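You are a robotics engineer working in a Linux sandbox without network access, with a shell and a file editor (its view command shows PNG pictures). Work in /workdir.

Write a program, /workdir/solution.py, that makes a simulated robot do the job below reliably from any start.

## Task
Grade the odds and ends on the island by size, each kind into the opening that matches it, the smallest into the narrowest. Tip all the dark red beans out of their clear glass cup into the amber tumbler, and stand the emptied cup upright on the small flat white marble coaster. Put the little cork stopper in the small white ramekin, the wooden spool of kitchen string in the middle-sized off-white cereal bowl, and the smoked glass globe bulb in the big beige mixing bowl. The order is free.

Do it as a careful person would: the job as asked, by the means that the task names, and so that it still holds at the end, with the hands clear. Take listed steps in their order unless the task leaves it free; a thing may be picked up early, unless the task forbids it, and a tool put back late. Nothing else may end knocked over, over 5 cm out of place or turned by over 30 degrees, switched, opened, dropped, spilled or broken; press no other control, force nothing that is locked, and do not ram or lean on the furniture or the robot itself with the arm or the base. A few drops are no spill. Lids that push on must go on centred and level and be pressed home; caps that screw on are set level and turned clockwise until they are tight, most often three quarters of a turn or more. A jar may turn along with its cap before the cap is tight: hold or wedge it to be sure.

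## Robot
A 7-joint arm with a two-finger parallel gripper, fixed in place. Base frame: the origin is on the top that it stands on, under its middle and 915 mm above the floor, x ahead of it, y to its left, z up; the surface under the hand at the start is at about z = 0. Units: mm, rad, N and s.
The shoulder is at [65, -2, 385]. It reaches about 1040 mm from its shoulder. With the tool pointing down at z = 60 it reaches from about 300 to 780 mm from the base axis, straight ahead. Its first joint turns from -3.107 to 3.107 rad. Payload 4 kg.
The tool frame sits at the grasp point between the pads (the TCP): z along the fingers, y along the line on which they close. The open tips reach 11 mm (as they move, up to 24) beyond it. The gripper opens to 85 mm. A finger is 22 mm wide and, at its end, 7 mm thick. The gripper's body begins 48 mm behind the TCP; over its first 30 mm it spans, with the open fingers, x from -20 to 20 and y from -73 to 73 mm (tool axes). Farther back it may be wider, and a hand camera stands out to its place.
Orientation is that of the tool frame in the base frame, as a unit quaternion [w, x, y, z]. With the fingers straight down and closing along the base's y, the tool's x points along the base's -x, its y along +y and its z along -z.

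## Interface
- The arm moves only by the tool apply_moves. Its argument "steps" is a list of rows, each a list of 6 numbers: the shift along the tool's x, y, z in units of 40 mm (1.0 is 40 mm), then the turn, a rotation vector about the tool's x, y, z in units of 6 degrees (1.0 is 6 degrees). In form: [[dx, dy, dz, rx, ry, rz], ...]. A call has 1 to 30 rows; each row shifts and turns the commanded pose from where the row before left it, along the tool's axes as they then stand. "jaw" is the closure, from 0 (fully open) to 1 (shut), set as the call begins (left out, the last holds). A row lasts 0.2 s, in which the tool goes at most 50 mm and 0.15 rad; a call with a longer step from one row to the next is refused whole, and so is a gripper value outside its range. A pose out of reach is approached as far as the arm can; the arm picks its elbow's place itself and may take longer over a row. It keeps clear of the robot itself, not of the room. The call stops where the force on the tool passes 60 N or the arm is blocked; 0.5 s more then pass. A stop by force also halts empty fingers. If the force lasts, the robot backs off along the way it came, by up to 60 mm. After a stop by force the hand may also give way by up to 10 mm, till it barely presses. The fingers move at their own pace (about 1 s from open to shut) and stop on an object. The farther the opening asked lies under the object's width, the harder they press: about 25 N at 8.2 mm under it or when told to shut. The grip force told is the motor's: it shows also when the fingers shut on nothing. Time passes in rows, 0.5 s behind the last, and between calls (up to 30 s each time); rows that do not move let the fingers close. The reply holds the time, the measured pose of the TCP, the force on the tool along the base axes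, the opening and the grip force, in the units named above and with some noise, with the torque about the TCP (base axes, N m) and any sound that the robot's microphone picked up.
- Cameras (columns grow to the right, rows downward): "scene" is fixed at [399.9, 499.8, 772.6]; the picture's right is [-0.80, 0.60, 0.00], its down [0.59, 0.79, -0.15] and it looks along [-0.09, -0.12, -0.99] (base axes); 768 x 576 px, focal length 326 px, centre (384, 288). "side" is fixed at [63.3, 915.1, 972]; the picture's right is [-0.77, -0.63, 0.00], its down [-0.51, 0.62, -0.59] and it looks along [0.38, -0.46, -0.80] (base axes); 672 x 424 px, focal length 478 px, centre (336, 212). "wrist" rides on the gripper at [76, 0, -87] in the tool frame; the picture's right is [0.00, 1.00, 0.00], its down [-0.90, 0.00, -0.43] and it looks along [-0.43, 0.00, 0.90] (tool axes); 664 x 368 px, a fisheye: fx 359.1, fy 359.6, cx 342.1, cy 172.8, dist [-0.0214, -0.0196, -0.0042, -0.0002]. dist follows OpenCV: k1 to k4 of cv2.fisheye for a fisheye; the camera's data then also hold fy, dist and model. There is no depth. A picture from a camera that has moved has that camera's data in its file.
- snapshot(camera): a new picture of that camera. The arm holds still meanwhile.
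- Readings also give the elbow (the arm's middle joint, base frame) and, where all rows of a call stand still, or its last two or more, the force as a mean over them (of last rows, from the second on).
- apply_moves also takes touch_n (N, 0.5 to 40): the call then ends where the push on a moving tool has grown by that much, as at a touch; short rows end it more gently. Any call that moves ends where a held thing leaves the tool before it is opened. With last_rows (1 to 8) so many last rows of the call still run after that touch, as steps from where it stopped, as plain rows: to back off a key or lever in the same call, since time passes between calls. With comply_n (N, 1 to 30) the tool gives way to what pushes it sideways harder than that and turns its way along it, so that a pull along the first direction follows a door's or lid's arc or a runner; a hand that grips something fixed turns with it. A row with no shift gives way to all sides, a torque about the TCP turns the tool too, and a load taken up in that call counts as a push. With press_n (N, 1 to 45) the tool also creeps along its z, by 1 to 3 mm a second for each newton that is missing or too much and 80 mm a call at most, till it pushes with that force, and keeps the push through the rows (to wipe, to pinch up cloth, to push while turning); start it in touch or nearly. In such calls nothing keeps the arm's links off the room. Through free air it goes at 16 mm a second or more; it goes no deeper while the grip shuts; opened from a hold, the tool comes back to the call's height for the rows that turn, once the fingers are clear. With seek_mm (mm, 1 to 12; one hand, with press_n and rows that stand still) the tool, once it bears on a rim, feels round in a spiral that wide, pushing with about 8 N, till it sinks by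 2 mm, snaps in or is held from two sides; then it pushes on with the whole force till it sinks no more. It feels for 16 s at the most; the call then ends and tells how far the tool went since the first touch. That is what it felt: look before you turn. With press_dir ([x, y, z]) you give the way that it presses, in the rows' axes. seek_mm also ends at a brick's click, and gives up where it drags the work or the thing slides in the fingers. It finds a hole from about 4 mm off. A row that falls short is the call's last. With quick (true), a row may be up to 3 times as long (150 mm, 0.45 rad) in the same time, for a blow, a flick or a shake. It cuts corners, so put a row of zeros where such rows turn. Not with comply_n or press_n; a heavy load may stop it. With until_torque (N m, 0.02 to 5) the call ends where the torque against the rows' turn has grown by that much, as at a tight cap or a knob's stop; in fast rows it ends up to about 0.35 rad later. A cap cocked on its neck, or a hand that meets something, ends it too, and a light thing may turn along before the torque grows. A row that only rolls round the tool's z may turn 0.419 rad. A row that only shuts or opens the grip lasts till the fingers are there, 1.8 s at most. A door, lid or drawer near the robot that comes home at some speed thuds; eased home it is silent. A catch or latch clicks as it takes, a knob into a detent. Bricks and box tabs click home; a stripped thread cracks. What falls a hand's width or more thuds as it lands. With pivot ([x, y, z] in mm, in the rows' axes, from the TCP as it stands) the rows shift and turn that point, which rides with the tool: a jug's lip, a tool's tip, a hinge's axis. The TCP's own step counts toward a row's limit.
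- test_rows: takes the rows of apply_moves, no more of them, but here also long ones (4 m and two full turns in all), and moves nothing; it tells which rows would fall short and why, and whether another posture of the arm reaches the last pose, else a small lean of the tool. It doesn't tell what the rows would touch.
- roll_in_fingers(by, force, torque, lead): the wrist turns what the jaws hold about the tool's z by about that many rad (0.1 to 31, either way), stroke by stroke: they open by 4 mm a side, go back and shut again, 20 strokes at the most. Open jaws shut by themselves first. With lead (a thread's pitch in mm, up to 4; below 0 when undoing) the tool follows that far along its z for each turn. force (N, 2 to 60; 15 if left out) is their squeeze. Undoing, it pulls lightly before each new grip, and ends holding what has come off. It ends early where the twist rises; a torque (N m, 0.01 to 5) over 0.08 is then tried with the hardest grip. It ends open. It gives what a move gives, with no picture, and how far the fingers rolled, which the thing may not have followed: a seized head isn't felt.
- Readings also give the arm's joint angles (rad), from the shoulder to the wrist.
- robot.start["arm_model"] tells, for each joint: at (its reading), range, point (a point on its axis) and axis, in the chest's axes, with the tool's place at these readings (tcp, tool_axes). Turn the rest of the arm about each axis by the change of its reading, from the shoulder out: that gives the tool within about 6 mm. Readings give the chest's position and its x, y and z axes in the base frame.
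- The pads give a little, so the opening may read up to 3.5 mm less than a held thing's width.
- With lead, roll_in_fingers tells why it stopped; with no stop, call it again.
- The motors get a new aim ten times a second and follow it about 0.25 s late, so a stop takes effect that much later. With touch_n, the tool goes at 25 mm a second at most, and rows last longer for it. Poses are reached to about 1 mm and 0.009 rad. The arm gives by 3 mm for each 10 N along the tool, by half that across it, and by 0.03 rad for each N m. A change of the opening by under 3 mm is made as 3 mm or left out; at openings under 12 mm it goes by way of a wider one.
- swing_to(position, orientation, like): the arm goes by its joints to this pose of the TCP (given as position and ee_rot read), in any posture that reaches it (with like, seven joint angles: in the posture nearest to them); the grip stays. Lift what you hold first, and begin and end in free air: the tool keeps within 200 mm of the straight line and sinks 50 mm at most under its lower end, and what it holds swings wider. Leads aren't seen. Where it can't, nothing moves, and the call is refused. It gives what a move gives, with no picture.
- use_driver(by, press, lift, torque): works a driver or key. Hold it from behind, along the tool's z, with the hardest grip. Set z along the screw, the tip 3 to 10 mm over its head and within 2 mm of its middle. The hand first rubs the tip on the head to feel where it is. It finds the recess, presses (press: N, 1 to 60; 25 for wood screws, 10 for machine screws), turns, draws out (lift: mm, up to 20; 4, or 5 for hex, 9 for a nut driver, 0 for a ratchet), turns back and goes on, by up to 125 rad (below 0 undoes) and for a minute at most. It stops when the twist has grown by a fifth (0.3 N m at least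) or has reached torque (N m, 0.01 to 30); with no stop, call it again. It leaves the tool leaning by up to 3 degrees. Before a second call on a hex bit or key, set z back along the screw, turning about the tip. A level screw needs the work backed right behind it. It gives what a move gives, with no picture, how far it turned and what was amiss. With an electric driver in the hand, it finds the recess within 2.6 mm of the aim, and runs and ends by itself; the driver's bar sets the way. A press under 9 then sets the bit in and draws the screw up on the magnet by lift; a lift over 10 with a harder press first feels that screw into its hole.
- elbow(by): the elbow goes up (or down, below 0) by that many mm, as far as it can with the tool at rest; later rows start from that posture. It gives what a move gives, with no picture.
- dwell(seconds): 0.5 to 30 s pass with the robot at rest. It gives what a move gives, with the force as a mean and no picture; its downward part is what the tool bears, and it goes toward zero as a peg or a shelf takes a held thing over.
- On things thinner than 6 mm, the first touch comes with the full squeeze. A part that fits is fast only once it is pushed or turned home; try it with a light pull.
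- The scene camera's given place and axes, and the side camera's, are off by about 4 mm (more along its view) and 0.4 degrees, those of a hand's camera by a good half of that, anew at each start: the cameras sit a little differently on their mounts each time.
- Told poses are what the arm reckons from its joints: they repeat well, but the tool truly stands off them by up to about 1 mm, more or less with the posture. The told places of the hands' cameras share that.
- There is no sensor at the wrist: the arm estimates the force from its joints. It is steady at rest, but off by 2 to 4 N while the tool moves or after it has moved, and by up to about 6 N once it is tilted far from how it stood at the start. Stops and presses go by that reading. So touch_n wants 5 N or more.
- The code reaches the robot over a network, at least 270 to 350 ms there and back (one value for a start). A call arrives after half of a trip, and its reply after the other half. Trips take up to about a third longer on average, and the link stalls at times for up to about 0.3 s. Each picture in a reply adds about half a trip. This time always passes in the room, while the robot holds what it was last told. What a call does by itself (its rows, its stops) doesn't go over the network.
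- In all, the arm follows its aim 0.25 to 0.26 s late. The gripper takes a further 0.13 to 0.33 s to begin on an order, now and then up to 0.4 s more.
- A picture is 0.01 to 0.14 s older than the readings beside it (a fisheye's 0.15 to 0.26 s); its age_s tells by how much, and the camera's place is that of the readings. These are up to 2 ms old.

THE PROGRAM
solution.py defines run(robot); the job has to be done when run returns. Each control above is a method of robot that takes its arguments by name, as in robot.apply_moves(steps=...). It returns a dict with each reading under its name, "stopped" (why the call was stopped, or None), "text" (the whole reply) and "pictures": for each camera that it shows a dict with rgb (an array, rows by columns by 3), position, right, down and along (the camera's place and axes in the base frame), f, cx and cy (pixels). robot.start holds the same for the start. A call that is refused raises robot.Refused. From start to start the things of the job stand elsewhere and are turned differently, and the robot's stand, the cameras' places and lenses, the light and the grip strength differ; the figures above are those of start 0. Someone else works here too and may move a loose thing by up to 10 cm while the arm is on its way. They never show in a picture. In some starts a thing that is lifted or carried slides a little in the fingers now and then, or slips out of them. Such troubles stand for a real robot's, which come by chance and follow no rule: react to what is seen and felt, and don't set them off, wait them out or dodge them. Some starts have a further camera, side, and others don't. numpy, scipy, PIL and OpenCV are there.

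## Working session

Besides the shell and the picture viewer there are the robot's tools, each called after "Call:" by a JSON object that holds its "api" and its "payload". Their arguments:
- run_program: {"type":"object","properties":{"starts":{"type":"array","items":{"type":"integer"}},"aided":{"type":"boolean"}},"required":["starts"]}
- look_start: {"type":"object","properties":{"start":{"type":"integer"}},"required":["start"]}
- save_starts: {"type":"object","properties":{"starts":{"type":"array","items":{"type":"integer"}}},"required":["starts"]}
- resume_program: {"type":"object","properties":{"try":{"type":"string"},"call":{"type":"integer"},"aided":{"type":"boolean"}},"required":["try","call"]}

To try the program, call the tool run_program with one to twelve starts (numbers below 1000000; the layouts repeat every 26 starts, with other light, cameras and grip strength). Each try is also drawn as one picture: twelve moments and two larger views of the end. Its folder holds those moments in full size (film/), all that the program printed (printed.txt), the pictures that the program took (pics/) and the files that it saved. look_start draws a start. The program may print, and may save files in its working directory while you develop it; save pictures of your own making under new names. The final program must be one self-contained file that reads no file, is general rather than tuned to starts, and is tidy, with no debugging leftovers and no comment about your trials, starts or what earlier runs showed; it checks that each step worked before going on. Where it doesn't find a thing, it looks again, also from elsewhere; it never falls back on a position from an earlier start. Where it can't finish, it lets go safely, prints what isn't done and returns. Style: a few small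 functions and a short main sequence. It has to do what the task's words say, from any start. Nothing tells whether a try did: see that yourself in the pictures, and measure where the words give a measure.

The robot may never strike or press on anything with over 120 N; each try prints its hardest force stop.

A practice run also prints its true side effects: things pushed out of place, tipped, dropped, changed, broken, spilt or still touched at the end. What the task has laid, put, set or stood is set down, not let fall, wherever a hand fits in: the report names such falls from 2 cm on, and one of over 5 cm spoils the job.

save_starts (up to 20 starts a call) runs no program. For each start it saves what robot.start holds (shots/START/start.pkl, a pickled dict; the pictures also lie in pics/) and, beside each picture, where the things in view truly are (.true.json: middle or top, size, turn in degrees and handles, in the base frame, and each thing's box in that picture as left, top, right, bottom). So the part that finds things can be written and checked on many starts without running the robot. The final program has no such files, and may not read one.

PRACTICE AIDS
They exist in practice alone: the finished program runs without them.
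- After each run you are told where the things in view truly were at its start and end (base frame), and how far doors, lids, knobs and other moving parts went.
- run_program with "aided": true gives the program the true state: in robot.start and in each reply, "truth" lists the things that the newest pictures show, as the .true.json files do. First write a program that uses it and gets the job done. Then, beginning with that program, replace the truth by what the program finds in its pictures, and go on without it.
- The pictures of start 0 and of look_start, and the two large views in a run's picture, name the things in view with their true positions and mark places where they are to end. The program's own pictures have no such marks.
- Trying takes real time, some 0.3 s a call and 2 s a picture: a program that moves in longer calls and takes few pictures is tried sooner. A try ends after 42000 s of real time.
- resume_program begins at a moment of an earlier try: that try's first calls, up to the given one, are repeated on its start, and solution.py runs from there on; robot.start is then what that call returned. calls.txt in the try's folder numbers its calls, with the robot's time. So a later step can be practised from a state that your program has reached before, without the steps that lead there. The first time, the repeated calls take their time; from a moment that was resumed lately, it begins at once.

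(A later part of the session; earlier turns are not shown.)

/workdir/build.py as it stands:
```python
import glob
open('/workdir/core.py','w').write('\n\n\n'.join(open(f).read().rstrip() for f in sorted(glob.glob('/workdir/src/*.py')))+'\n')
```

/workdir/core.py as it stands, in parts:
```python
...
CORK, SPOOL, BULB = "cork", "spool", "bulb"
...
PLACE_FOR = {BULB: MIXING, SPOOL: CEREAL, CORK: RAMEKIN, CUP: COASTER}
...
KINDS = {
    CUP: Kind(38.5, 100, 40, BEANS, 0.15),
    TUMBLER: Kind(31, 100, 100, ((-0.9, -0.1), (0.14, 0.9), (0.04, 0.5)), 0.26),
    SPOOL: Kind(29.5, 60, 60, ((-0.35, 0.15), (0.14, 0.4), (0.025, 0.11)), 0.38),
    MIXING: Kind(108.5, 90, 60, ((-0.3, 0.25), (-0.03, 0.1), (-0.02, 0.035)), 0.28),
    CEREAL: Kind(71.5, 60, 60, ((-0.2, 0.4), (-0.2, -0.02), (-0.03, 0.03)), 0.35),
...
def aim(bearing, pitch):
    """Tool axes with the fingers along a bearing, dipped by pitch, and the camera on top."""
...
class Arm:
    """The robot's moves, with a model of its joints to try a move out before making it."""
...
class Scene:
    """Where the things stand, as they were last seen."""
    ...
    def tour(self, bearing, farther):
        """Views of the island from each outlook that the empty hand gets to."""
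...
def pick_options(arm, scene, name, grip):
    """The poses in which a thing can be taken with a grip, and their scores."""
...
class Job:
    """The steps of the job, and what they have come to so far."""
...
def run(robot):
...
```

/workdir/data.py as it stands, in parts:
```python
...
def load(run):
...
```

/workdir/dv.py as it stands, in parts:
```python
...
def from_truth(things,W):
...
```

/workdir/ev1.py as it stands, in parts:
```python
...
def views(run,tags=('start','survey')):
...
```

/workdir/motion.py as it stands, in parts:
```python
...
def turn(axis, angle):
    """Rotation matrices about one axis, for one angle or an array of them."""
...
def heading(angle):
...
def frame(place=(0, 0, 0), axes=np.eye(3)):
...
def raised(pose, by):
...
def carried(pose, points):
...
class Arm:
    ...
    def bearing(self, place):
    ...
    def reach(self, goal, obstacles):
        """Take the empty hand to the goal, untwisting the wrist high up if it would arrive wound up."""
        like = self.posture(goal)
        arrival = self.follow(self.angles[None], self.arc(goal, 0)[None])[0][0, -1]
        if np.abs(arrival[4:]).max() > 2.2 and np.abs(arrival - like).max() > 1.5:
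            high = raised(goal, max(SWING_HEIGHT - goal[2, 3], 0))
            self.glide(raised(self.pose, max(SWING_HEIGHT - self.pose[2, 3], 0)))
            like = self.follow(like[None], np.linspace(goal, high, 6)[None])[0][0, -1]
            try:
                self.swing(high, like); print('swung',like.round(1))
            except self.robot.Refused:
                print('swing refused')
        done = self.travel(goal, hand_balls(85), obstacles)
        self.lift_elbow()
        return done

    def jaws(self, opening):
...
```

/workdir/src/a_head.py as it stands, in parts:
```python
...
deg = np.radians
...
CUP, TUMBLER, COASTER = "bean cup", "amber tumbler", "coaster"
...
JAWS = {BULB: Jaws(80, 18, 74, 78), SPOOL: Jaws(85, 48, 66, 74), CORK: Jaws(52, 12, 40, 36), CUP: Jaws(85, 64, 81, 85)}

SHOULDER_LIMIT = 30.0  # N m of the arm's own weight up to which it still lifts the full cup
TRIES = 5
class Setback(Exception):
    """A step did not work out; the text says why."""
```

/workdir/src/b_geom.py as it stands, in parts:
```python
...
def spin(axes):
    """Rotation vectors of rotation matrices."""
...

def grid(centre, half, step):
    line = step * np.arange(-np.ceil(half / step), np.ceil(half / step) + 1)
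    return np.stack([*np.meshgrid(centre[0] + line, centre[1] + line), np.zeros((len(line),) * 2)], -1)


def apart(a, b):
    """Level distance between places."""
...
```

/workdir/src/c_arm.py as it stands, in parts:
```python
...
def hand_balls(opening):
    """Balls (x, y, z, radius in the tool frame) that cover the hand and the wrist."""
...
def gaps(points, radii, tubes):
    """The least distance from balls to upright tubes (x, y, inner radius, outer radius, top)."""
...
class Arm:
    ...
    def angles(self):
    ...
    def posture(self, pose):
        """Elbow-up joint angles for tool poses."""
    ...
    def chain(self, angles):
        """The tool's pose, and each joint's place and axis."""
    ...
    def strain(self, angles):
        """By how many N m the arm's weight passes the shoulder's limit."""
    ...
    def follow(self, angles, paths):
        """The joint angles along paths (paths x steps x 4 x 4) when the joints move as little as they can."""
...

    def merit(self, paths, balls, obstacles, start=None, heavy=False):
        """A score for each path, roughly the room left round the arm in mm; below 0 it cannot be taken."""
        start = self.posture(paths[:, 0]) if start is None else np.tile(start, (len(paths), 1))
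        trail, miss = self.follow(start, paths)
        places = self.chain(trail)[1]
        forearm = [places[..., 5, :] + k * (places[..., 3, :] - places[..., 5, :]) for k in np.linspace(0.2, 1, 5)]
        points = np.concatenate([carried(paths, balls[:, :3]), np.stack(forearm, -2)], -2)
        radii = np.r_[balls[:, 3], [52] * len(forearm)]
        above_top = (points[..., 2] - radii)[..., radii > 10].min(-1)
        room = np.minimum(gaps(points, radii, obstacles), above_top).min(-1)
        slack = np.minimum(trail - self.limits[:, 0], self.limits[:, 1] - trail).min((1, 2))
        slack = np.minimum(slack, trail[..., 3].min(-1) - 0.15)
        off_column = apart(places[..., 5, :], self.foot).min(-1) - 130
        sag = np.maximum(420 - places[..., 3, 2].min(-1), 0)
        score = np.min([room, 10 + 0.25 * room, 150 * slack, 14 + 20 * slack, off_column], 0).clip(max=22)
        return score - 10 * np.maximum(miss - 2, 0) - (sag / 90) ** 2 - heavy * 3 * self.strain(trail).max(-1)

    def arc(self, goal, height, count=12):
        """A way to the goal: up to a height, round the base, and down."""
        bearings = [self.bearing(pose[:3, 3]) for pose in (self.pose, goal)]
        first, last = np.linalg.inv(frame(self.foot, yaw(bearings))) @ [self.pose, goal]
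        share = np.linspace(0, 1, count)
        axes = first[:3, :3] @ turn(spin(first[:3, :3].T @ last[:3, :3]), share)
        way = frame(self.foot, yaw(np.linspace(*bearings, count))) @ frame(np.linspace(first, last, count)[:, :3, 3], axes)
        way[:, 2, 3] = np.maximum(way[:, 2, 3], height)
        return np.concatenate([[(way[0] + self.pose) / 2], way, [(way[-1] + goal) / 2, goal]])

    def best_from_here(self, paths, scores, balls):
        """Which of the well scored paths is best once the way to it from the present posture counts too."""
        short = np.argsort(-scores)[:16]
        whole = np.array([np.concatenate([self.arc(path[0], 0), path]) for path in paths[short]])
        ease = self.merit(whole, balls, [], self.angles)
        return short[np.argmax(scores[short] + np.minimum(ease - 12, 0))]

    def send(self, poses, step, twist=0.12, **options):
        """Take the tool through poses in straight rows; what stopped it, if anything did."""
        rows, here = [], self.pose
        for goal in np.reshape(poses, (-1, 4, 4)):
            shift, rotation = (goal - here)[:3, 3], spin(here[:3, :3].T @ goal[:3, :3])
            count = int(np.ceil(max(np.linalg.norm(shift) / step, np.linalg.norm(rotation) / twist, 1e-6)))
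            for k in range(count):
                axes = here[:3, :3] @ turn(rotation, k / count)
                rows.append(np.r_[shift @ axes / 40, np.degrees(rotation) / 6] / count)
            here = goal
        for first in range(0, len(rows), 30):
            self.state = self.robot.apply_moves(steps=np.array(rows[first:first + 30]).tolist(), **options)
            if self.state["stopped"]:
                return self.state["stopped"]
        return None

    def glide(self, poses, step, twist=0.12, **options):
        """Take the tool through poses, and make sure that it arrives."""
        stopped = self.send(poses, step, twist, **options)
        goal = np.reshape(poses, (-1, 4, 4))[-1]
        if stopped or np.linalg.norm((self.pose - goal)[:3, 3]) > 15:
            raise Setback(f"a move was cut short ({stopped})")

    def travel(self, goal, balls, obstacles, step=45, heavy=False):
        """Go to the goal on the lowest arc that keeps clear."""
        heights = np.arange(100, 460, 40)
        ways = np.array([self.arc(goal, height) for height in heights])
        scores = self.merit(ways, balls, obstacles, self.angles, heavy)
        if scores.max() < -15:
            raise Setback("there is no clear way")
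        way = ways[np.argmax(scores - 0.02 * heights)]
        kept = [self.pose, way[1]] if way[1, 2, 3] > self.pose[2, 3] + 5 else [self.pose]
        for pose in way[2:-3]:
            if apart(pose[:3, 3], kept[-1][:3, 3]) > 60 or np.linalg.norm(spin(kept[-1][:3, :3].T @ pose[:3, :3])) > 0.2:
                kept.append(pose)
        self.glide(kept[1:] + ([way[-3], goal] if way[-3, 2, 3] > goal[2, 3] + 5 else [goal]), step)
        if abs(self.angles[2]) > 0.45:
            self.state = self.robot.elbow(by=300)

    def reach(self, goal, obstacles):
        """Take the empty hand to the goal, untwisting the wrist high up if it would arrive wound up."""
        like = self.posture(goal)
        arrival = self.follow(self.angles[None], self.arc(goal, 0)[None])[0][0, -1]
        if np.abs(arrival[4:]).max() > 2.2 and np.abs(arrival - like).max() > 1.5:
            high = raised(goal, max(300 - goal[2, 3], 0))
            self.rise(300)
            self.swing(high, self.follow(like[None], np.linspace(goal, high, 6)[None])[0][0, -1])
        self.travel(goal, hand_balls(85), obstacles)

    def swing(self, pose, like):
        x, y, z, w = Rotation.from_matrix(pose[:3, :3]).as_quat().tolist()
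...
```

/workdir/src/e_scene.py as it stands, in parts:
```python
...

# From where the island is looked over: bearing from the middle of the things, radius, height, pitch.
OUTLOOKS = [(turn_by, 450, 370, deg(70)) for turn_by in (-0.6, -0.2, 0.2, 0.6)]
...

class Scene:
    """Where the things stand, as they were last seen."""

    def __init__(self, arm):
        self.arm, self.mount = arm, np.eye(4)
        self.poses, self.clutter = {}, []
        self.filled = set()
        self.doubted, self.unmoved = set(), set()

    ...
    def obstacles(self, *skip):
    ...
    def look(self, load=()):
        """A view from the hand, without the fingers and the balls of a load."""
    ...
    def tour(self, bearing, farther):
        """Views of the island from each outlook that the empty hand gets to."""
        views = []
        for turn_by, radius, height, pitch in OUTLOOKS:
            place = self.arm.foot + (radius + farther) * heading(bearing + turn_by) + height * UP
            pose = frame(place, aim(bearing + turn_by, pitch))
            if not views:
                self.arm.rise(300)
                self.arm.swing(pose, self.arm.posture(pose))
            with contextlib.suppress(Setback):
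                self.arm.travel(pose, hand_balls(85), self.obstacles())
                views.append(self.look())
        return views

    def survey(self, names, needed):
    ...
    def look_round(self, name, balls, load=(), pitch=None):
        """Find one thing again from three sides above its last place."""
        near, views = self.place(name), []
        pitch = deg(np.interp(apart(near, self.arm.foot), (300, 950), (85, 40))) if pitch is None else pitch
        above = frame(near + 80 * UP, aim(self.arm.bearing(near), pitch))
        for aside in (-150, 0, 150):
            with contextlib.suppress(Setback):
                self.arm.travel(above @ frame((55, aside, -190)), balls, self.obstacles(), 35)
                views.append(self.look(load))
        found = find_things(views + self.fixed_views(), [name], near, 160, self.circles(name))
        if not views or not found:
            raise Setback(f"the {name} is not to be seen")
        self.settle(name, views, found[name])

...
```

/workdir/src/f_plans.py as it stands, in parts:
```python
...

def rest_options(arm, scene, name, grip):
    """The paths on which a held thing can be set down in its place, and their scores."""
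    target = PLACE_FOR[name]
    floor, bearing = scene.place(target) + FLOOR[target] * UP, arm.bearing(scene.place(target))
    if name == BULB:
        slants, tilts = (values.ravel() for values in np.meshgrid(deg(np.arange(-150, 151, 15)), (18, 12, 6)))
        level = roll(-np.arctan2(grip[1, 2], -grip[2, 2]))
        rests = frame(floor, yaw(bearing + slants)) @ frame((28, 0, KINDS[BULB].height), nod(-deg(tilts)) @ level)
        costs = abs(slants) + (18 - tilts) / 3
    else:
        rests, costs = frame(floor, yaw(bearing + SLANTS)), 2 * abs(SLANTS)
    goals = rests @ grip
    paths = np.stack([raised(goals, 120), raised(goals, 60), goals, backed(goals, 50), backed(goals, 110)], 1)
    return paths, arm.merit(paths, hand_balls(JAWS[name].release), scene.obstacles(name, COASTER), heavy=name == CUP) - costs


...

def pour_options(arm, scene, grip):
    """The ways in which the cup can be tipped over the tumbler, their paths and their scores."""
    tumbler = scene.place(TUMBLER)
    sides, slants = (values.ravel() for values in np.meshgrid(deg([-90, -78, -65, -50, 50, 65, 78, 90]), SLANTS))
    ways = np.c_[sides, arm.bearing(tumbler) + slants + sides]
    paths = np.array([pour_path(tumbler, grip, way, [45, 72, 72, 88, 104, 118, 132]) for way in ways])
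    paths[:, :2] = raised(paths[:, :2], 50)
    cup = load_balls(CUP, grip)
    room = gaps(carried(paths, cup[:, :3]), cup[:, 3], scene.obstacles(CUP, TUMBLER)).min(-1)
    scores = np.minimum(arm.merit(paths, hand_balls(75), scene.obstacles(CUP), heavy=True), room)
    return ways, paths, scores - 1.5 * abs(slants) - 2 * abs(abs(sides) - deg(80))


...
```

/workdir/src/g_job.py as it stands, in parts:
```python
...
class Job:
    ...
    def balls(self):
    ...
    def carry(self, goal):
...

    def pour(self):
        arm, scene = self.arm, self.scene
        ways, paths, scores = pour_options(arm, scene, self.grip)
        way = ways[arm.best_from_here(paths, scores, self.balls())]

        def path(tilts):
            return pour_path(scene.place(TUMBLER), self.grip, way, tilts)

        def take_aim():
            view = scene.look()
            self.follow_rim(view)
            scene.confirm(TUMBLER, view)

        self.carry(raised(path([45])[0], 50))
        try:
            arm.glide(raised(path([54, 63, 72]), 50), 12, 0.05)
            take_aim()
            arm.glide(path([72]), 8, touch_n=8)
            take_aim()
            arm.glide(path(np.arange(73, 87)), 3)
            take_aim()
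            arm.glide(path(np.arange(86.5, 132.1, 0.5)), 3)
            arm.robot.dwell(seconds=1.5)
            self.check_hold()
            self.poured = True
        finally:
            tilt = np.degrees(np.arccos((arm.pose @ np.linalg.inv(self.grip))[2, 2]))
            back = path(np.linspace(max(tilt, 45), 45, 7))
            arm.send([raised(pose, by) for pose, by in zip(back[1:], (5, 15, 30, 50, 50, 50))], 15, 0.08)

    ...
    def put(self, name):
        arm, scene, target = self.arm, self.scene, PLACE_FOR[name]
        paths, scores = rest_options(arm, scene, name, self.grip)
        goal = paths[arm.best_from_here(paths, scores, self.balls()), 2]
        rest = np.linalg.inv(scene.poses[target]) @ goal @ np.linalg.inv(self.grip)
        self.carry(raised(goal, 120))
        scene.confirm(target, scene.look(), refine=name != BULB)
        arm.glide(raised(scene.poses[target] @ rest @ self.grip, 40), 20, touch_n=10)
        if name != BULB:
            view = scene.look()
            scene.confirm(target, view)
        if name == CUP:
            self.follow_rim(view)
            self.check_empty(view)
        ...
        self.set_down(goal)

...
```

```bash
cd /workdir && cp -r src src_v1 && python - <<'E'
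import re
def sub(f,a,b):
    s=open(f).read(); assert s.count(a)==1,(f,a,s.count(a)); open(f,'w').write(s.replace(a,b))
def between(f,a,b,new):
    s=open(f).read(); i=s.index(a); j=s.index(b,i); open(f,'w').write(s[:i]+new+s[j:])
f='src/c_arm.py'
between(f,'    def merit(','    def arc(','''    def arrivals(self, goals):
        """The joint angles with which the arm would get to each goal from where it is."""
        arcs = np.array([self.arc(goal, 0) for goal in goals])
        return self.follow(np.tile(self.angles, (len(goals), 1)), arcs)[0][:, -1]

    def merit(self, paths, balls, obstacles, from_here=False, heavy=False):
        """A score for each path: roughly the room left round the arm in mm, less what is awkward for the joints."""
        trail, miss = self.follow((self.arrivals if from_here else self.posture)(paths[:, 0]), paths)
        places = self.chain(trail)[1]
        elbow, wrist = places[..., 3, :], places[..., 5, :]
        points = np.concatenate([carried(paths, balls[:, :3]), np.linspace(wrist, elbow, len(FOREARM), axis=-2)], -2)
        radii = np.r_[balls[:, 3], FOREARM]
        above_top = (points[..., 2] - radii)[..., radii > 10].min(-1)
        room = np.minimum(gaps(points, radii, obstacles), above_top).min(-1)
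        slack = np.minimum(trail - self.limits[:, 0], self.limits[:, 1] - trail).min(-1)
        slack = np.minimum(slack, trail[..., 3] - 0.15)
        awkward = [
            np.maximum(20 - 150 * slack, 6 - 15 * slack),
            150 - apart(wrist, self.foot),
            10 * (np.abs(trail[..., 2]) - 0.8),
            (380 - elbow[..., 2]) / 25,
            3 * heavy * self.strain(trail),
        ]
        cost = np.maximum(awkward, 0).max(-1).sum(0) + 10 * np.maximum(miss - 2, 0)
        return np.minimum(room, 10 + 0.25 * room).clip(max=22) - cost

''')
between(f,'    def best_from_here(','    def send(','')
sub(f,'''        heights = np.arange(100, 460, 40)
''','''        self.lift_elbow()
        heights = np.arange(100, 460, 40)
''')
sub(f,'obstacles, self.angles, heavy)','obstacles, True, heavy)')
sub(f,'''else [goal]), step)
        if abs(self.angles[2]) > 0.45:
''','''else [goal]), step)

    def lift_elbow(self):
        if abs(self.angles[2]) > 0.45:
''')
sub(f,'''        like = self.posture(goal)
        arrival = self.follow(self.angles[None], self.arc(goal, 0)[None])[0][0, -1]
''','''        self.lift_elbow()
        like, arrival = self.posture(goal), self.arrivals([goal])[0]
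''')
sub(f,'''        self.travel(goal, hand_balls(85), obstacles)
''','''        self.travel(goal, hand_balls(85), obstacles)
        self.lift_elbow()
''')
sub('src/a_head.py','SHOULDER_LIMIT =','FOREARM = (50, 52, 55, 65, 80, 100)  # radii of the balls kept clear from the wrist to the elbow\nSHOULDER_LIMIT =')
f='src/f_plans.py'
sub(f,'def rest_options(arm, scene, name, grip):','def rest_options(arm, scene, name, grip, from_here=False):')
sub(f,'''    return paths, arm.merit(paths, hand_balls(JAWS[name].release), scene.obstacles(name, COASTER), heavy=name == CUP) - costs''',
'''    hand = hand_balls(JAWS[name].release)
    return paths, arm.merit(paths, hand, scene.obstacles(name, COASTER), from_here, name == CUP) - costs''')
sub(f,'def pour_options(arm, scene, grip):','def pour_options(arm, scene, grip, from_here=False):')
sub(f,'''[45, 72, 72, 88, 104, 118, 132]) for way in ways])
    paths[:, :2] = raised(paths[:, :2], 50)''','''[45, 58, 72, *range(72, 133, 10)]) for way in ways])
    paths[:, :3] = raised(paths[:, :3], 50)''')
sub(f,'scene.obstacles(CUP), heavy=True), room)','scene.obstacles(CUP), from_here, True), room)')
f='src/g_job.py'
sub(f,'''    def pour(self):
        arm, scene = self.arm, self.scene
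        ways, paths, scores = pour_options(arm, scene, self.grip)
        way = ways[arm.best_from_here(paths, scores, self.balls())]
''','''    def carry_to_best(self, options):
        """Go to the start of the best path, and choose anew if the arm arrives in a posture that spoils it."""
        chosen = None
        for _ in range(3):
            self.arm.lift_elbow()
            choices, starts, scores = options()
            if chosen is not None and scores[chosen] > min(scores.max() - 4, 8):
                break
            chosen = scores.argmax()
            self.carry(starts[chosen])
        return choices[chosen]

    def pour(self):
        arm, scene = self.arm, self.scene
        way = self.carry_to_best(lambda: pour_options(arm, scene, self.grip, True))
''')
sub(f,'''        paths, scores = rest_options(arm, scene, name, self.grip)
        goal = paths[arm.best_from_here(paths, scores, self.balls()), 2]
        rest = np.linalg.inv(scene.poses[target]) @ goal @ np.linalg.inv(self.grip)
        self.carry(raised(goal, 120))
''','''        rest = self.carry_to_best(lambda: rest_options(arm, scene, name, self.grip, True))
        rest = np.linalg.inv(scene.poses[target]) @ rest
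''')
f='src/f_plans.py'
sub(f,'    return paths, arm.merit(paths, hand,','    return rests, paths[:, 0], arm.merit(paths, hand,')
sub(f,'The paths on which a held thing can be set down in its place, and their scores.','The poses in which a held thing can come to rest in its place, where the tool starts for each, and scores.')
sub(f,'return ways, paths, scores','return ways, paths[:, 0], scores')
sub(f,'over the tumbler, their paths and their scores.','over the tumbler, where the tool starts for each, and scores.')
open('ed.py','w').write('''def sub(f,a,b):
    s=open(f).read(); assert s.count(a)==1,(f,a,s.count(a)); open(f,'w').write(s.replace(a,b))
def between(f,a,b,new):
    s=open(f).read(); i=s.index(a); j=s.index(b,i) if b else len(s); open(f,'w').write(s[:i]+new+s[j:])
''')
# outlooks with slants
f='src/e_scene.py'
between(f,'# From where the island','class Scene','''# From where the island is looked over: bearing from the middle of the things, radius, height, pitch, slant.
OUTLOOKS = [(turn_by, 450, 370, deg(70), 0) for turn_by in (-0.6, -0.2, 0.2, 0.6)]
OUTLOOKS += [(0.5, 620, 330, deg(62), -1.1)]
OUTLOOKS += [(turn_by, 650, 330, deg(50), 0) for turn_by in (0.4, 0.13, -0.13, -0.4)]
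OUTLOOKS += [(-0.5, 620, 330, deg(62), 1.1)]


''')
sub(f,'height, pitch in OUTLOOKS','height, pitch, slant in OUTLOOKS')
sub(f,'aim(bearing + turn_by, pitch)','aim(bearing + turn_by + slant, pitch)')
E
python build.py && cat e13.py | head -60; ls -la e1[0-6].py; head -40 e16.py
```

```text
from dv import *
import types
np.set_printoptions(precision=2)
arm=Arm(types.SimpleNamespace(start=pickle.load(open('shots/0/start.pkl','rb'))))
for s,ks in ((85,(95,141,164)),(84,(160,205))):
    S={int(n.split()[0]):r for n,c,r in pickle.load(open(f'runs/014_start{s}/shots.pkl','rb'))}
    for k in ks:
        A,B=pose_of(S[k-2]['arm']),pose_of(S[k]['arm']); ax=unit(spin(B[:3,:3]@A[:3,:3].T)*[1,1,0]); toward=azimuth(ax)-np.pi/2
        tum=from_truth(S[k]['truth'],{})[TUMBLER][:3,3]; lip=tum-10*heading(toward)+108*UP
        P=np.array([frame(lip,turn(ax,deg(t)))@frame(-lip)@B for t in range(0,47,9)])
        tr,m=arm.follow(np.array(S[k]['arm']['joint angles'])[None],P[None]); print(s,k,m,arm.strain(tr)); print(tr[0][[0,2,4,5]])
-rw-r--r-- 1 agent agent  842 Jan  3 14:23 e10.py
-rw-r--r-- 1 agent agent 1650 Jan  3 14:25 e11.py
-rw-r--r-- 1 agent agent 1867 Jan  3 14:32 e12.py
-rw-r--r-- 1 agent agent  742 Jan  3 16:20 e13.py
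-rw-r--r-- 1 agent agent  929 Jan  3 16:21 e14.py
-rw-r--r-- 1 agent agent 1146 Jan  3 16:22 e15.py
-rw-r--r-- 1 agent agent  446 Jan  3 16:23 e16.py
from e14 import *
import os
for run in sorted(os.path.basename(p) for p in glob.glob('runs/01[34]_*')):
    S=pickle.load(open(f'runs/{run}/shots.pkl','rb'))
    for n,c,r in S:
        if n.endswith('put917') and int(n.split()[0])<46:
            t=[t for t in r['truth'] if 'bulb' in t['name']][0]; P=pose_of(r['arm']); print(run[-2:],r['arm']['opening'],t['tilt'],(np.array(t['centre'])-P[:3,3])@P[:3,:3],round(np.degrees(np.arcsin(P[2,0]))))
```

```bash
cd /workdir && cat > mock.py <<'E'
from dv import *
import traceback
def truth(s):
    T={}
    for f in glob.glob(f'shots/{s}/pics/*.true.json'):
        for t in json.load(open(f))['things']: T[t['name']]=t
    return T
class Fake:
    class Refused(Exception): pass
    def __init__(s,k):
        s.start=pickle.load(open(f'shots/{k}/start.pkl','rb')); s.m=Arm(s); s.q=s.m.angles; s.op=85; s.job=None; s.floor=None
        s.start={**s.start,**s.read()}; s.minz=1e9; s.maxj3=0; s.minslack=9; s.n=0; s.rows=0; s.sw=0
    def read(s,stopped=None):
        P,pl,_=s.m.chain(s.q); x,y,z,w=Rotation.from_matrix(P[:3,:3]).as_quat()
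        return {'position':P[:3,3].tolist(),'ee_rot':[w,x,y,z],'joint angles':s.q.tolist(),'opening':s.op,'stopped':stopped,'elbow':pl[3]}
    def to(s,P):
        for _ in range(3):
            q=s.m.follow(s.q[None],P[None,None])[0][0,0]; s.q=np.clip(q,*s.m.limits.T)
            if np.allclose(q,s.q): break
        s.minz=min(s.minz,s.m.chain(s.q)[1][3,2]); s.maxj3=max(s.maxj3,abs(s.q[2])); s.minslack=min(s.minslack,(s.m.limits[:,1]-abs(s.q)).min())
    def apply_moves(s,steps,jaw=None,touch_n=None):
        P=s.m.chain(s.q)[0]; s.n+=1; s.rows+=len(steps)
        if jaw is not None: s.op=max(85*(1-jaw),{CUP:74,SPOOL:57,CORK:24,BULB:64}[s.name] if jaw==1 else 0)
        for r in np.array(steps):
            P=P@frame(40*r[:3],turn(r[3:],deg(6))); s.to(P)
        return s.read('touch' if touch_n==5 else None)
    def elbow(s,by):
        P=s.m.chain(s.q)[0]
        for _ in range(60):
            pose,pl,li=s.m.chain(s.q); J=np.concatenate([np.cross(li,pose[:3,3]-pl)/300,li],-1).T; n=np.linalg.svd(J)[2][-1]
            z=[s.m.chain(s.q+k*.05*n)[1][3,2] for k in(-1,0,1)]; k=np.argmax(z)-1
            if k==0 or (abs(s.q+k*.05*n)>s.m.limits[:,1]).any(): break
            s.q=s.q+k*.05*n; s.to(P)
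        return s.read()
    def swing_to(s,position,orientation,like):
        w,x,y,z=orientation; s.q=np.array(like); s.sw+=1
        for _ in range(3): s.to(frame(position,Rotation.from_quat([x,y,z,w]).as_matrix()))
        return s.read()
    def dwell(s,seconds): return s.read()
def go(k,jit=0,seed=0):
    T=truth(k); W=from_truth(T.values(),{}); R=Fake(k); out=[]; rng=np.random.default_rng(seed)
    if len(W.keys()&KINDS.keys())<9: return print(k,'incomplete',KINDS.keys()-W.keys())
    for n in KINDS: W[n][:2,3]+=rng.normal(0,jit,2)
    cl=[]
    if 'block' in W:
        t=T['slotted wooden block']; W.pop('block')
        cl=[(*(np.array(t['centre'])+d*heading(deg(t['yaw'])))[:2],0,70,190) for d in(-50,0,50)]
    def survey(sc,names,needed): sc.tour(np.median([sc.arm.bearing(p[:3,3]) for p in W.values()]),0); sc.poses.update({n:W[n].copy() for n in names}); sc.clutter=cl
    Scene.survey=survey; Scene.look=lambda *a:0; Scene.confirm=lambda *a,**k:0; Scene.fixed_views=lambda s:[]; Scene.settle=lambda *a:0
    core.find_things=lambda v,names,near,*a:{names[0]:near}
    Job.follow_rim=Job.check_empty=lambda *a:0
    def cp(j,n): j.scene.filled.add(PLACE_FOR[n]); j.left.remove(n)
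    Job.check_placed=cp
    def st(j,n): R.name=n; out.append(n[:4]); SEE(j,n)
    Job.see_to=st
    def me(a,paths,*x,**k):
        r=MERIT(a,paths,*x,**k); who=traceback.extract_stack()[-2].name
        if who=='travel' and r.max()<5: out.append(f'lowtravel{r.max():.0f}')
        return r
    Arm.merit=me
    def cb(j,options):
        def o(): r=options(); out.append(f'{r[2].max():.0f}'); return r
        r=CB(j,o); out.append('|'); return r
    Job.carry_to_best=cb
    def pp(a,sc,n):
        g,goal=PP(a,sc,n); out.append(f'p{pick_options(a,sc,n,g)[1].max():.0f}@{np.degrees(np.arcsin(-goal[2,2])):.0f}'); return g,goal
    core.plan_pick=pp
    t=time.time(); core.run(R)
    print(k,' '.join(out),f'z{R.minz:.0f} j3 {R.maxj3:.2f} slack {R.minslack:.2f} sw{R.sw} rows{R.rows} {time.time()-t:.0f}s',flush=True)
SEE,MERIT,CB,PP=Job.see_to,Arm.merit,Job.carry_to_best,core.plan_pick
if __name__=='__main__':
    for k in eval(sys.argv[1]): go(k,*map(int,sys.argv[2:]))
E
export OMP_NUM_THREADS=1; (python mock.py "range(0,13)" > m1.txt 2>&1 & python mock.py "range(13,26)" > m2.txt 2>&1; wait); cat m1.txt m2.txt
```

```text
0 bulb p18@71 8 8 | spoo p22@90 5 5 | cork p20@80 8 8 | bean p20@30 14 14 | -3 -3 | z337 j3 1.06 slack 0.43 sw1 rows634 4s
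1 bulb p19@64 7 7 | spoo p22@70 1 1 | cork p20@80 8 8 | bean p15@20 15 15 | 1 16 16 | z386 j3 1.09 slack 0.38 sw1 rows668 5s
2 bulb p18@73 8 8 | spoo p17@90 5 5 | cork p15@90 9 9 | bean p21@30 14 14 14 | 20 20 | z395 j3 0.98 slack 0.37 sw1 rows654 4s
3 bulb p18@73 8 8 | spoo p22@70 0 0 | cork p21@80 8 8 | bean p19@30 15 15 | 21 21 | z419 j3 0.98 slack 0.26 sw1 rows684 4s
4 bulb p18@71 8 8 | spoo p16@90 5 5 | cork p16@60 3 3 | bean p21@30 12 14 15 | 22 22 | z446 j3 1.03 slack 0.39 sw1 rows669 4s
5 bulb p18@71 9 9 | spoo p22@70 -1 -1 | cork p17@90 9 9 | bean p14@15 10 13 | 15 15 | z363 j3 1.02 slack 0.30 sw1 rows657 4s
6 bulb p20@65 6 6 | spoo p22@70 3 3 | cork p21@80 8 8 | bean p21@30 13 14 15 | 21 21 | z450 j3 1.02 slack 0.06 sw1 rows697 4s
7 bulb p20@65 7 7 | spoo p22@70 3 3 | cork p21@80 8 8 | bean p21@30 13 14 12 | 22 22 | z382 j3 1.03 slack 0.27 sw1 rows694 4s
8 bulb p19@71 8 8 | spoo p22@80 5 5 | cork p21@80 8 8 | bean p21@30 11 12 | 22 22 | z418 j3 0.99 slack 0.26 sw1 rows677 4s
9 bulb p18@69 10 10 | spoo p16@90 5 5 | cork p20@70 6 6 | bean p21@30 13 13 | 16 16 | z352 j3 1.09 slack 0.38 sw1 rows624 4s
10 bulb p19@65 7 7 | spoo p22@80 5 5 | cork p19@90 9 9 | bean p21@30 14 15 | 22 22 | z457 j3 0.98 slack 0.40 sw1 rows635 4s
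11 bulb p19@65 7 7 | spoo p21@90 5 5 | cork p14@90 9 9 | bean p20@30 14 14 | 21 21 | z412 j3 1.01 slack 0.20 sw1 rows677 4s
12 bulb p18@71 10 10 | spoo p19@90 5 5 | cork p18@80 8 8 | bean p10@20 3 5 | 15 15 | z277 j3 1.02 slack 0.23 sw1 rows672 4s
13 bulb p18@73 8 8 | spoo p22@70 1 1 | cork p20@70 6 6 | bean p21@30 14 15 | 22 22 | z458 j3 0.98 slack 0.14 sw1 rows663 4s
14 bulb p19@71 7 7 | spoo p21@90 5 5 | cork p14@80 8 8 | bean p18@25 4 4 | 21 21 | z379 j3 1.08 slack 0.15 sw1 rows686 4s
15 bulb p18@73 9 9 | spoo p22@90 5 5 | cork p19@70 5 5 | bean p18@30 15 15 15 | 20 20 | z250 j3 1.62 slack 0.30 sw1 rows703 5s
16 bulb p18@73 8 8 | spoo p22@90 4 4 | cork p21@80 8 8 | bean p15@20 15 15 | 18 18 | z396 j3 0.98 slack 0.28 sw1 rows644 4s
bean cup: a move was cut short (None)
17 bulb p19@65 7 7 | spoo p22@70 2 2 | cork p21@80 8 8 | bean p19@30 11 13 11 | 9 14 | 19 20 | z245 j3 1.64 slack 0.00 sw1 rows798 5s
18 bulb p18@69 10 10 | spoo p22@60 -1 -2 -2 | cork p16@80 8 8 | bean p21@30 13 13 | 22 22 | z355 j3 1.08 slack 0.40 sw1 rows651 4s
19 bulb p18@73 9 9 | spoo p22@70 1 1 | cork p11@70 6 6 | bean p15@30 14 14 | 18 19 | z353 j3 1.12 slack 0.40 sw1 rows678 4s
20 bulb p18@73 9 9 | spoo p22@70 2 2 | cork p21@80 8 8 | bean p15@20 15 15 | -4 -5 | z312 j3 0.98 slack 0.39 sw1 rows652 4s
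21 bulb p18@69 10 10 | spoo p22@90 5 5 | cork p7@80 8 8 | bean p8@30 13 13 | 22 22 | z332 j3 1.09 slack 0.35 sw1 rows664 3s
22 bulb p18@69 9 9 | spoo p22@70 2 2 | cork p20@70 6 6 | bean p14@20 11 7 | 5 15 | z340 j3 1.08 slack 0.11 sw1 rows669 4s
23 bulb p18@71 10 10 | spoo p22@70 1 1 | cork p14@90 9 9 | bean p12@25 12 12 | 19 19 | z352 j3 1.05 slack 0.38 sw1 rows666 4s
24 bulb p18@73 9 9 | spoo p22@80 4 4 | cork p20@70 6 6 | bean p-4@45 11 11 11 | 22 22 | z137 j3 1.90 slack 0.00 sw1 rows711 4s
25 bulb p20@65 7 7 | spoo p22@70 1 1 | cork p21@80 8 8 | bean p21@30 14 15 | 22 22 | z454 j3 1.03 slack 0.40 sw1 rows659 4s
```

```bash
cd /workdir && python - <<'E'
from ed import *
f='src/c_arm.py'
between(f,'    def arrivals(','    def arc(','''    def approaches(self, goals):
        """The joint angles on the way from where the arm is to each goal."""
        arcs = np.array([self.arc(goal, 0) for goal in goals])
        return self.follow(np.tile(self.angles, (len(goals), 1)), arcs)[0]

    def awkwardness(self, trail):
        """What it costs that joints near their limits, the wrist nears the column or the elbow swings low."""
        places = self.chain(trail)[1]
        slack = np.minimum(trail - self.limits[:, 0], self.limits[:, 1] - trail).min(-1)
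        slack = np.minimum(slack, trail[..., 3] - 0.15)
        costs = [np.maximum(20 - 150 * slack, 6 - 15 * slack), 150 - apart(places[..., 5, :], self.foot),
                 10 * (np.abs(trail[..., 2]) - 0.8), (380 - places[..., 3, 2]) / 25]
        return np.maximum(costs, 0).max(-1).sum(0)

    def merit(self, paths, balls, obstacles, from_here=False, heavy=False):
        """A score for each path: roughly the room left round the arm in mm, less what is hard on the joints."""
        lead = self.approaches(paths[:, 0]) if from_here else self.posture(paths[:, :1])
        trail, miss = self.follow(lead[:, -1], paths)
        places = self.chain(trail)[1]
        forearm = np.linspace(places[..., 5, :], places[..., 3, :], len(FOREARM), axis=-2)
        points, radii = np.concatenate([carried(paths, balls[:, :3]), forearm], -2), np.r_[balls[:, 3], FOREARM]
        above_top = (points[..., 2] - radii)[..., radii > 10].min(-1)
        room = np.minimum(gaps(points, radii, obstacles), above_top).min(-1)
        cost = self.awkwardness(trail) + 0.5 * from_here * self.awkwardness(lead) + 10 * np.maximum(miss - 2, 0)
        return np.minimum(room, 10 + 0.25 * room).clip(max=22) - cost - 3 * heavy * self.strain(trail).max(-1)

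''')
sub(f,'count=12','count=24')
sub(f,'self.arrivals([goal])[0]','self.approaches([goal])[0, -1]')
between(f,'    def send(','    def glide(','''    def send(self, poses, step, twist=0.12, **options):
        """Take the tool through poses, lifting the elbow whenever it swings low; what stopped it, if anything did."""
        stations = subdivided([self.pose, *np.reshape(poses, (-1, 4, 4))], step, twist)
        while len(stations) > 1:
            trail = self.follow(self.angles[None], stations[None, 1:31])[0][0]
            low = (np.abs(trail[:, 2]) > 0.9) & (self.chain(trail)[1][:, 3, 2] < 400)
            count = low.argmax() + 1 if low.any() else len(trail)
            moves = np.linalg.inv(stations[:count]) @ stations[1:count + 1]
            rows = np.c_[moves[:, :3, 3] / 40, np.degrees(spin(moves[:, :3, :3])) / 6]
            self.state = self.robot.apply_moves(steps=rows.tolist(), **options)
            if self.state["stopped"]:
                return self.state["stopped"]
            stations = stations[count:]
            if np.linalg.norm((self.pose - stations[0])[:3, 3]) > 15:
                return "the arm fell short"
            if low.any():
                self.lift_elbow()
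        return None

''')
between(f,'        stopped = self.send(poses, step, twist','    def travel(','''        stopped = self.send(poses, step, twist, **options)
        if stopped:
            raise Setback(f"a move was cut short ({stopped})")

''')
sub('src/b_geom.py','def grid(','''def subdivided(poses, step, twist):
    """Poses along straight lines through the given ones, at most a step and a twist apart."""
    stations = [poses[0]]
    for here, goal in zip(poses, poses[1:]):
        shift, rotation = (goal - here)[:3, 3], spin(here[:3, :3].T @ goal[:3, :3])
        count = int(np.ceil(max(np.linalg.norm(shift) / step, np.linalg.norm(rotation) / twist, 1e-6)))
        shares = np.arange(1, count + 1) / count
        stations.extend(frame(here[:3, 3] + np.outer(shares, shift), here[:3, :3] @ turn(rotation, shares)))
    return np.array(stations)


def grid(''')
E
python build.py; export OMP_NUM_THREADS=1; (python mock.py "range(0,13)" > m1.txt 2>&1 & python mock.py "range(13,26)" > m2.txt 2>&1; wait); cat m1.txt m2.txt | sed 's/bulb p.*bean/bean/'
```

```text
0 bean p20@30 14 14 | -3 -3 | z337 j3 0.98 slack 0.43 sw1 rows621 5s
1 bean p15@20 15 15 | 1 16 16 | z387 j3 1.09 slack 0.38 sw1 rows666 5s
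2 bean p21@30 14 14 14 | 15 20 | z395 j3 0.98 slack 0.37 sw1 rows641 5s
3 bean p19@30 15 15 | 21 21 | z418 j3 0.98 slack 0.39 sw1 rows699 5s
4 bean p21@30 12 14 15 | 22 22 | z446 j3 1.03 slack 0.39 sw1 rows670 6s
5 bean p14@15 10 10 | 15 15 | z364 j3 1.02 slack 0.34 sw1 rows676 6s
6 bean p21@30 13 14 15 | 21 21 | z433 j3 1.02 slack 0.29 sw1 rows709 6s
7 bean p21@30 13 14 13 | 22 22 | z386 j3 1.03 slack 0.27 sw1 rows684 6s
8 bean p21@30 11 11 | 22 22 | z417 j3 0.99 slack 0.27 sw1 rows672 5s
9 bean p21@30 13 13 | 16 16 | z352 j3 1.09 slack 0.38 sw1 rows628 5s
10 bean p21@30 14 15 | 22 22 | z457 j3 0.98 slack 0.40 sw1 rows619 5s
11 bean p20@30 14 14 | 21 21 | z412 j3 1.01 slack 0.20 sw1 rows661 4s
12 bean p10@20 4 4 | 15 15 | z277 j3 1.02 slack 0.23 sw1 rows671 4s
13 bean p21@30 14 15 | 22 22 | z458 j3 0.98 slack 0.14 sw1 rows666 5s
14 bean p18@25 4 4 | 21 21 | z378 j3 1.08 slack 0.16 sw1 rows685 5s
15 bean p18@30 15 14 15 | 20 20 | z395 j3 1.37 slack 0.35 sw1 rows712 6s
16 bean p15@20 15 15 | 18 18 | z396 j3 0.98 slack 0.28 sw1 rows639 5s
bean cup: a move was cut short (the arm fell short)
17 bean p19@30 11 13 11 | 9 14 | 20 20 | z284 j3 1.48 slack 0.00 sw1 rows795 7s
18 bean p21@30 13 13 | 22 22 | z357 j3 1.08 slack 0.40 sw1 rows645 5s
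19 bean p15@30 14 14 | 18 19 | z353 j3 1.12 slack 0.40 sw1 rows676 5s
20 bean p15@20 15 15 | -4 -5 | z312 j3 0.98 slack 0.39 sw1 rows654 5s
21 bean p8@30 13 13 | 22 22 | z332 j3 1.08 slack 0.35 sw1 rows665 5s
22 bean p14@20 11 7 | 2 15 | z340 j3 1.08 slack 0.11 sw1 rows663 5s
23 bean p12@25 12 12 | 19 19 | z349 j3 1.04 slack 0.38 sw1 rows668 5s
24 bean p-4@45 11 11 11 | 22 22 | z340 j3 1.15 slack 0.31 sw1 rows708 5s
25 bean p21@30 14 15 | 22 22 | z454 j3 1.03 slack 0.40 sw1 rows653 5s
```

```bash
cd /workdir && cat > m17.py <<'E'
from mock import *
np.set_printoptions(precision=2)
for nm in ('apply_moves','elbow'):
    def w(f,nm):
        def g(s,**k):
            r=f(s,**k)
            if s.name==CUP: print(nm[:5],len(k.get('steps',[])),[x.name for x in traceback.extract_stack() if 'core' in x.filename][2:5],s.q,np.round(r['position']),round(r['elbow'][2]))
            return r
        return g
    setattr(Fake,nm,w(getattr(Fake,nm),nm))
go(int(sys.argv[1]))
E
python m17.py 17 | head -32;  python m17.py 15 | head -16
```

```text
apply 10 ['pick', 'reach', 'travel'] [ 0.66  1.15 -0.02  1.53 -0.01 -0.58  0.02] [680. 495. 123.] 558
apply 3 ['pick', 'glide', 'send'] [ 0.67  1.33 -0.02  1.16 -0.01 -0.4   0.03] [737. 541.  81.] 486
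apply 6 ['pick', 'glide', 'send'] [ 0.67  1.51 -0.01  0.79 -0.02 -0.2   0.03] [781. 576.  48.] 412
apply 1 ['pick', 'jaws'] [ 0.67  1.51 -0.01  0.79 -0.02 -0.2   0.03] [781. 576.  48.] 412
apply 12 ['pick', 'rise', 'glide'] [ 0.67  1.43 -0.01  0.96 -0.01 -0.29  0.03] [763. 561.  58.] 442
apply 12 ['pick', 'rise', 'glide'] [ 0.67  1.2  -0.01  1.07 -0.02 -0.18  0.03] [763. 561. 178.] 537
apply 13 ['pour', 'carry_to_best', 'carry'] [ 0.08  1.34 -0.81  0.57  0.62  0.69  1.23] [904. 305. 194.] 479
elbow 0 ['pour', 'carry_to_best', 'lift_elbow'] [ 0.25  1.27 -0.    0.57 -0.44  0.67  1.62] [904. 305. 194.] 509
apply 25 ['pour', 'carry_to_best', 'carry'] [ 0.69  1.18  0.39  1.   -1.2   0.17 -0.08] [836. 438. 194.] 546
apply 25 ['pour', 'carry_to_best', 'carry'] [-0.02  1.36 -0.76  0.89  0.32  0.09  1.45] [921. 321. 194.] 473
elbow 0 ['pour', 'carry', 'travel'] [ 0.24  1.26 -0.    0.89 -1.66  0.37  2.79] [921. 321. 194.] 513
apply 1 ['pour', 'carry', 'travel'] [ 0.24  1.26 -0.    0.89 -1.66  0.37  2.79] [921. 321. 194.] 513
apply 12 ['pour', 'glide', 'send'] [ 0.74  1.55  1.19  1.08 -2.79  0.72  3.05] [919. 323. 194.] 394
apply 1 ['pour', 'glide', 'send'] [ 0.74  1.57  1.2   1.07 -2.81  0.72  3.05] [919. 323. 186.] 387
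elbow 0 ['pour', 'glide', 'send'] [ 0.74  1.57  1.2   1.07 -2.81  0.72  3.05] [919. 323. 186.] 387
apply 1 ['pour', 'glide', 'send'] [ 0.74  1.58  1.21  1.07 -2.83  0.72  3.05] [919. 323. 179.] 380
elbow 0 ['pour', 'glide', 'send'] [ 0.74  1.58  1.21  1.07 -2.83  0.72  3.05] [919. 323. 179.] 380
apply 1 ['pour', 'glide', 'send'] [ 0.74  1.6   1.21  1.06 -2.85  0.72  3.05] [919. 323. 172.] 373
elbow 0 ['pour', 'glide', 'send'] [ 0.74  1.6   1.21  1.06 -2.85  0.72  3.05] [919. 323. 172.] 373
apply 1 ['pour', 'glide', 'send'] [ 0.74  1.62  1.22  1.05 -2.87  0.72  3.05] [919. 323. 165.] 366
elbow 0 ['pour', 'glide', 'send'] [ 0.74  1.62  1.22  1.05 -2.87  0.72  3.05] [919. 323. 165.] 366
apply 1 ['pour', 'glide', 'send'] [ 0.74  1.63  1.23  1.04 -2.88  0.72  3.05] [918. 323. 158.] 359
elbow 0 ['pour', 'glide', 'send'] [ 0.74  1.63  1.23  1.04 -2.88  0.72  3.05] [918. 323. 158.] 359
apply 1 ['pour', 'glide', 'send'] [ 0.73  1.65  1.24  1.04 -2.9   0.71  3.05] [918. 323. 151.] 352
elbow 0 ['pour', 'glide', 'send'] [ 0.73  1.65  1.24  1.04 -2.9   0.71  3.05] [918. 323. 151.] 352
apply 1 ['pour', 'glide', 'send'] [ 0.73  1.67  1.25  1.03 -2.92  0.71  3.05] [918. 324. 144.] 345
elbow 0 ['pour', 'glide', 'send'] [ 0.73  1.67  1.25  1.03 -2.92  0.71  3.05] [918. 324. 144.] 345
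apply 1 ['pour', 'glide', 'send'] [ 0.74  1.69  1.29  1.03 -2.95  0.71  3.05] [918. 323. 144.] 335
elbow 0 ['pour', 'glide', 'send'] [ 0.74  1.69  1.29  1.03 -2.95  0.71  3.05] [918. 323. 144.] 335
apply 1 ['pour', 'glide', 'send'] [ 0.75  1.7   1.31  1.04 -2.97  0.71  3.05] [918. 324. 144.] 329
elbow 0 ['pour', 'glide', 'send'] [ 0.75  1.7   1.31  1.04 -2.97  0.71  3.05] [918. 324. 144.] 329
apply 1 ['pour', 'glide', 'send'] [ 0.76  1.72  1.34  1.04 -2.99  0.71  3.05] [918. 324. 144.] 324
apply 21 ['pick', 'reach', 'travel'] [ 0.86  1.36 -0.64  1.13 -1.32 -1.46  0.85] [576. 489. 123.] 474
elbow 0 ['pick', 'reach', 'lift_elbow'] [ 1.12  1.27 -0.03  1.13 -1.8  -1.1   0.85] [576. 489. 123.] 510
apply 3 ['pick', 'glide', 'send'] [ 1.02  1.38 -0.01  1.   -1.76 -1.01  0.9 ] [648. 470.  81.] 463
apply 6 ['pick', 'glide', 'send'] [ 0.94  1.49 -0.    0.83 -1.75 -0.96  0.98] [702. 456.  48.] 418
apply 1 ['pick', 'jaws'] [ 0.94  1.49 -0.    0.83 -1.75 -0.96  0.98] [702. 456.  48.] 418
apply 13 ['pick', 'rise', 'glide'] [ 0.93  1.24 -0.03  0.98 -1.79 -1.    1.1 ] [702. 456. 178.] 522
apply 10 ['pour', 'carry_to_best', 'carry'] [ 0.01  0.83 -0.67  1.92 -0.54 -0.14  0.25] [558. 360. 194.] 669
elbow 0 ['pour', 'carry_to_best', 'lift_elbow'] [ 0.45  0.72 -0.01  1.92  1.16 -0.37 -1.67] [558. 360. 194.] 701
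apply 19 ['pour', 'carry_to_best', 'carry'] [ 1.02  0.88  0.81  1.93  0.94 -0.39 -0.49] [635. 250. 194.] 653
elbow 0 ['pour', 'carry_to_best', 'lift_elbow'] [ 0.5   0.72  0.01  1.93 -0.67 -0.27  1.4 ] [635. 250. 194.] 702
apply 19 ['pour', 'carry_to_best', 'carry'] [-0.1   0.91 -0.87  1.92 -1.04 -0.26  0.83] [558. 360. 194.] 642
elbow 0 ['pour', 'carry', 'travel'] [ 0.24  0.74 -0.32  1.92  0.9  -0.2  -1.32] [558. 360. 194.] 695
apply 1 ['pour', 'carry', 'travel'] [ 0.24  0.74 -0.32  1.92  0.9  -0.2  -1.32] [558. 360. 194.] 695
apply 12 ['pour', 'glide', 'send'] [-0.37  1.28 -1.27  1.68  0.9   0.49 -1.09] [561. 359. 194.] 503
apply 7 ['pour', 'glide', 'send'] [-0.35  1.36 -1.2   1.67  0.96  0.41 -1.07] [561. 359. 144.] 474
apply 13 ['pour', 'glide', 'send'] [-0.41  1.55 -1.37  1.52  0.79  0.65 -0.91] [567. 355. 147.] 395Traceback (most recent call last):
  File "/workdir/m17.py", line 11, in <module>
    go(int(sys.argv[1]))
    ~~^^^^^^^^^^^^^^^^^^
  File "/workdir/mock.py", line 69, in go
    print(k,' '.join(out),f'z{R.minz:.0f} j3 {R.maxj3:.2f} slack {R.minslack:.2f} sw{R.sw} rows{R.rows} {time.time()-t:.0f}s',flush=True)
    ~~~~~^^^^^^^^^^^^^^^^^^^^^^^^^^^^^^^^^^^^^^^^^^^^^^^^^^^^^^^^^^^^^^^^^^^^^^^^^^^^^^^^^^^^^^^^^^^^^^^^^^^^^^^^^^^^^^^^^^^^^^^^^^^^^^^^
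BrokenPipeError: [Errno 32] Broken pipe
Exception ignored on flushing sys.stdout:
BrokenPipeError: [Errno 32] Broken pipe
```

```bash
cd /workdir && python - <<'E'
from ed import *
f='src/c_arm.py'
sub(f,'''        self.lift_elbow()
        heights =''','''        heights =''')
sub(f,'''            count = low.argmax() + 1 if low.any() else len(trail)
''','''            count = min(max(low.argmax() + 1, 4) if low.any() else 30, len(trail))
''')
f='src/g_job.py'
sub(f,'''        chosen = None
        for _ in range(3):
            self.arm.lift_elbow()
''','''        self.arm.lift_elbow()
        chosen = None
        for _ in range(3):
''')
sub(f,'''        self.carry(raised(path([45])[0], 50))
''','')
f='src/e_scene.py'
sub(f,'''                views.append(self.look())
        return views''','''                views.append(self.look())
        self.arm.lift_elbow()
        return views''')
sub(f,'''        for aside in''','''        self.arm.lift_elbow()
        for aside in''')
E
python build.py; export OMP_NUM_THREADS=1; (python mock.py "range(0,13)" > m1.txt 2>&1 & python mock.py "range(13,26)" > m2.txt 2>&1; wait); cat m1.txt m2.txt | sed 's/bulb p.*bean/bean/'
```

```text
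0 bean p20@30 14 14 | -3 -3 | z337 j3 1.21 slack 0.43 sw1 rows620 5s
1 bean p15@20 15 15 | 1 16 16 | z367 j3 1.21 slack 0.38 sw1 rows662 5s
2 bean p21@30 14 14 | 20 20 | z422 j3 1.21 slack 0.40 sw1 rows627 5s
3 bean p19@30 15 15 | 21 21 | z419 j3 1.21 slack 0.25 sw1 rows696 5s
4 bean p21@30 11 13 | 22 22 | z391 j3 1.21 slack 0.39 sw1 rows675 5s
5 bean p14@15 10 10 | 15 15 | z362 j3 1.21 slack 0.34 sw1 rows672 5s
6 bean p21@30 12 13 | 17 16 | z322 j3 1.21 slack 0.20 sw1 rows686 5s
7 bean p21@30 13 13 | 22 22 | z349 j3 1.21 slack 0.27 sw1 rows652 5s
8 bean p21@30 11 11 | 22 22 | z398 j3 1.21 slack 0.35 sw1 rows671 5s
9 bean p21@30 14 14 | 16 16 | z352 j3 1.21 slack 0.38 sw1 rows629 5s
10 bean p21@30 14 14 | 22 22 | z366 j3 1.21 slack 0.39 sw1 rows613 5s
11 bean p20@30 14 14 | 21 21 | z415 j3 1.21 slack 0.20 sw1 rows660 5s
12 bean p10@20 3 4 | 17 17 | z275 j3 1.21 slack 0.29 sw1 rows671 5s
13 bean p21@30 14 15 | 22 22 | z458 j3 1.21 slack 0.14 sw1 rows663 5s
14 bean p18@25 4 4 | 21 21 | z381 j3 1.21 slack 0.15 sw1 rows684 5s
15 bean p18@30 15 15 | 20 20 | z382 j3 1.21 slack 0.38 sw2 rows662 5s
16 bean p15@20 14 15 | 17 17 | z366 j3 1.21 slack 0.08 sw1 rows666 5s
17 bean p19@30 11 11 | 21 22 | z364 j3 1.21 slack 0.31 sw1 rows645 5s
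18 bean p21@30 13 13 | 22 22 | z355 j3 1.21 slack 0.36 sw1 rows640 5s
19 bean p15@30 14 14 | 18 19 | z353 j3 1.21 slack 0.40 sw1 rows673 5s
20 bean p15@20 15 15 | -4 -4 | z304 j3 1.21 slack 0.39 sw1 rows653 5s
21 bean p8@30 13 14 | 22 22 | z332 j3 1.21 slack 0.35 sw1 rows666 4s
22 bean p14@20 11 11 | 15 15 | z342 j3 1.21 slack 0.40 sw1 rows650 4s
23 bean p12@25 12 12 | 19 19 | z346 j3 1.21 slack 0.38 sw1 rows667 5s
24 bean p-4@45 11 11 | 22 22 | z363 j3 1.21 slack 0.31 sw1 rows659 5s
25 bean p21@30 14 15 | 22 22 | z455 j3 1.21 slack 0.40 sw1 rows650 5s
```

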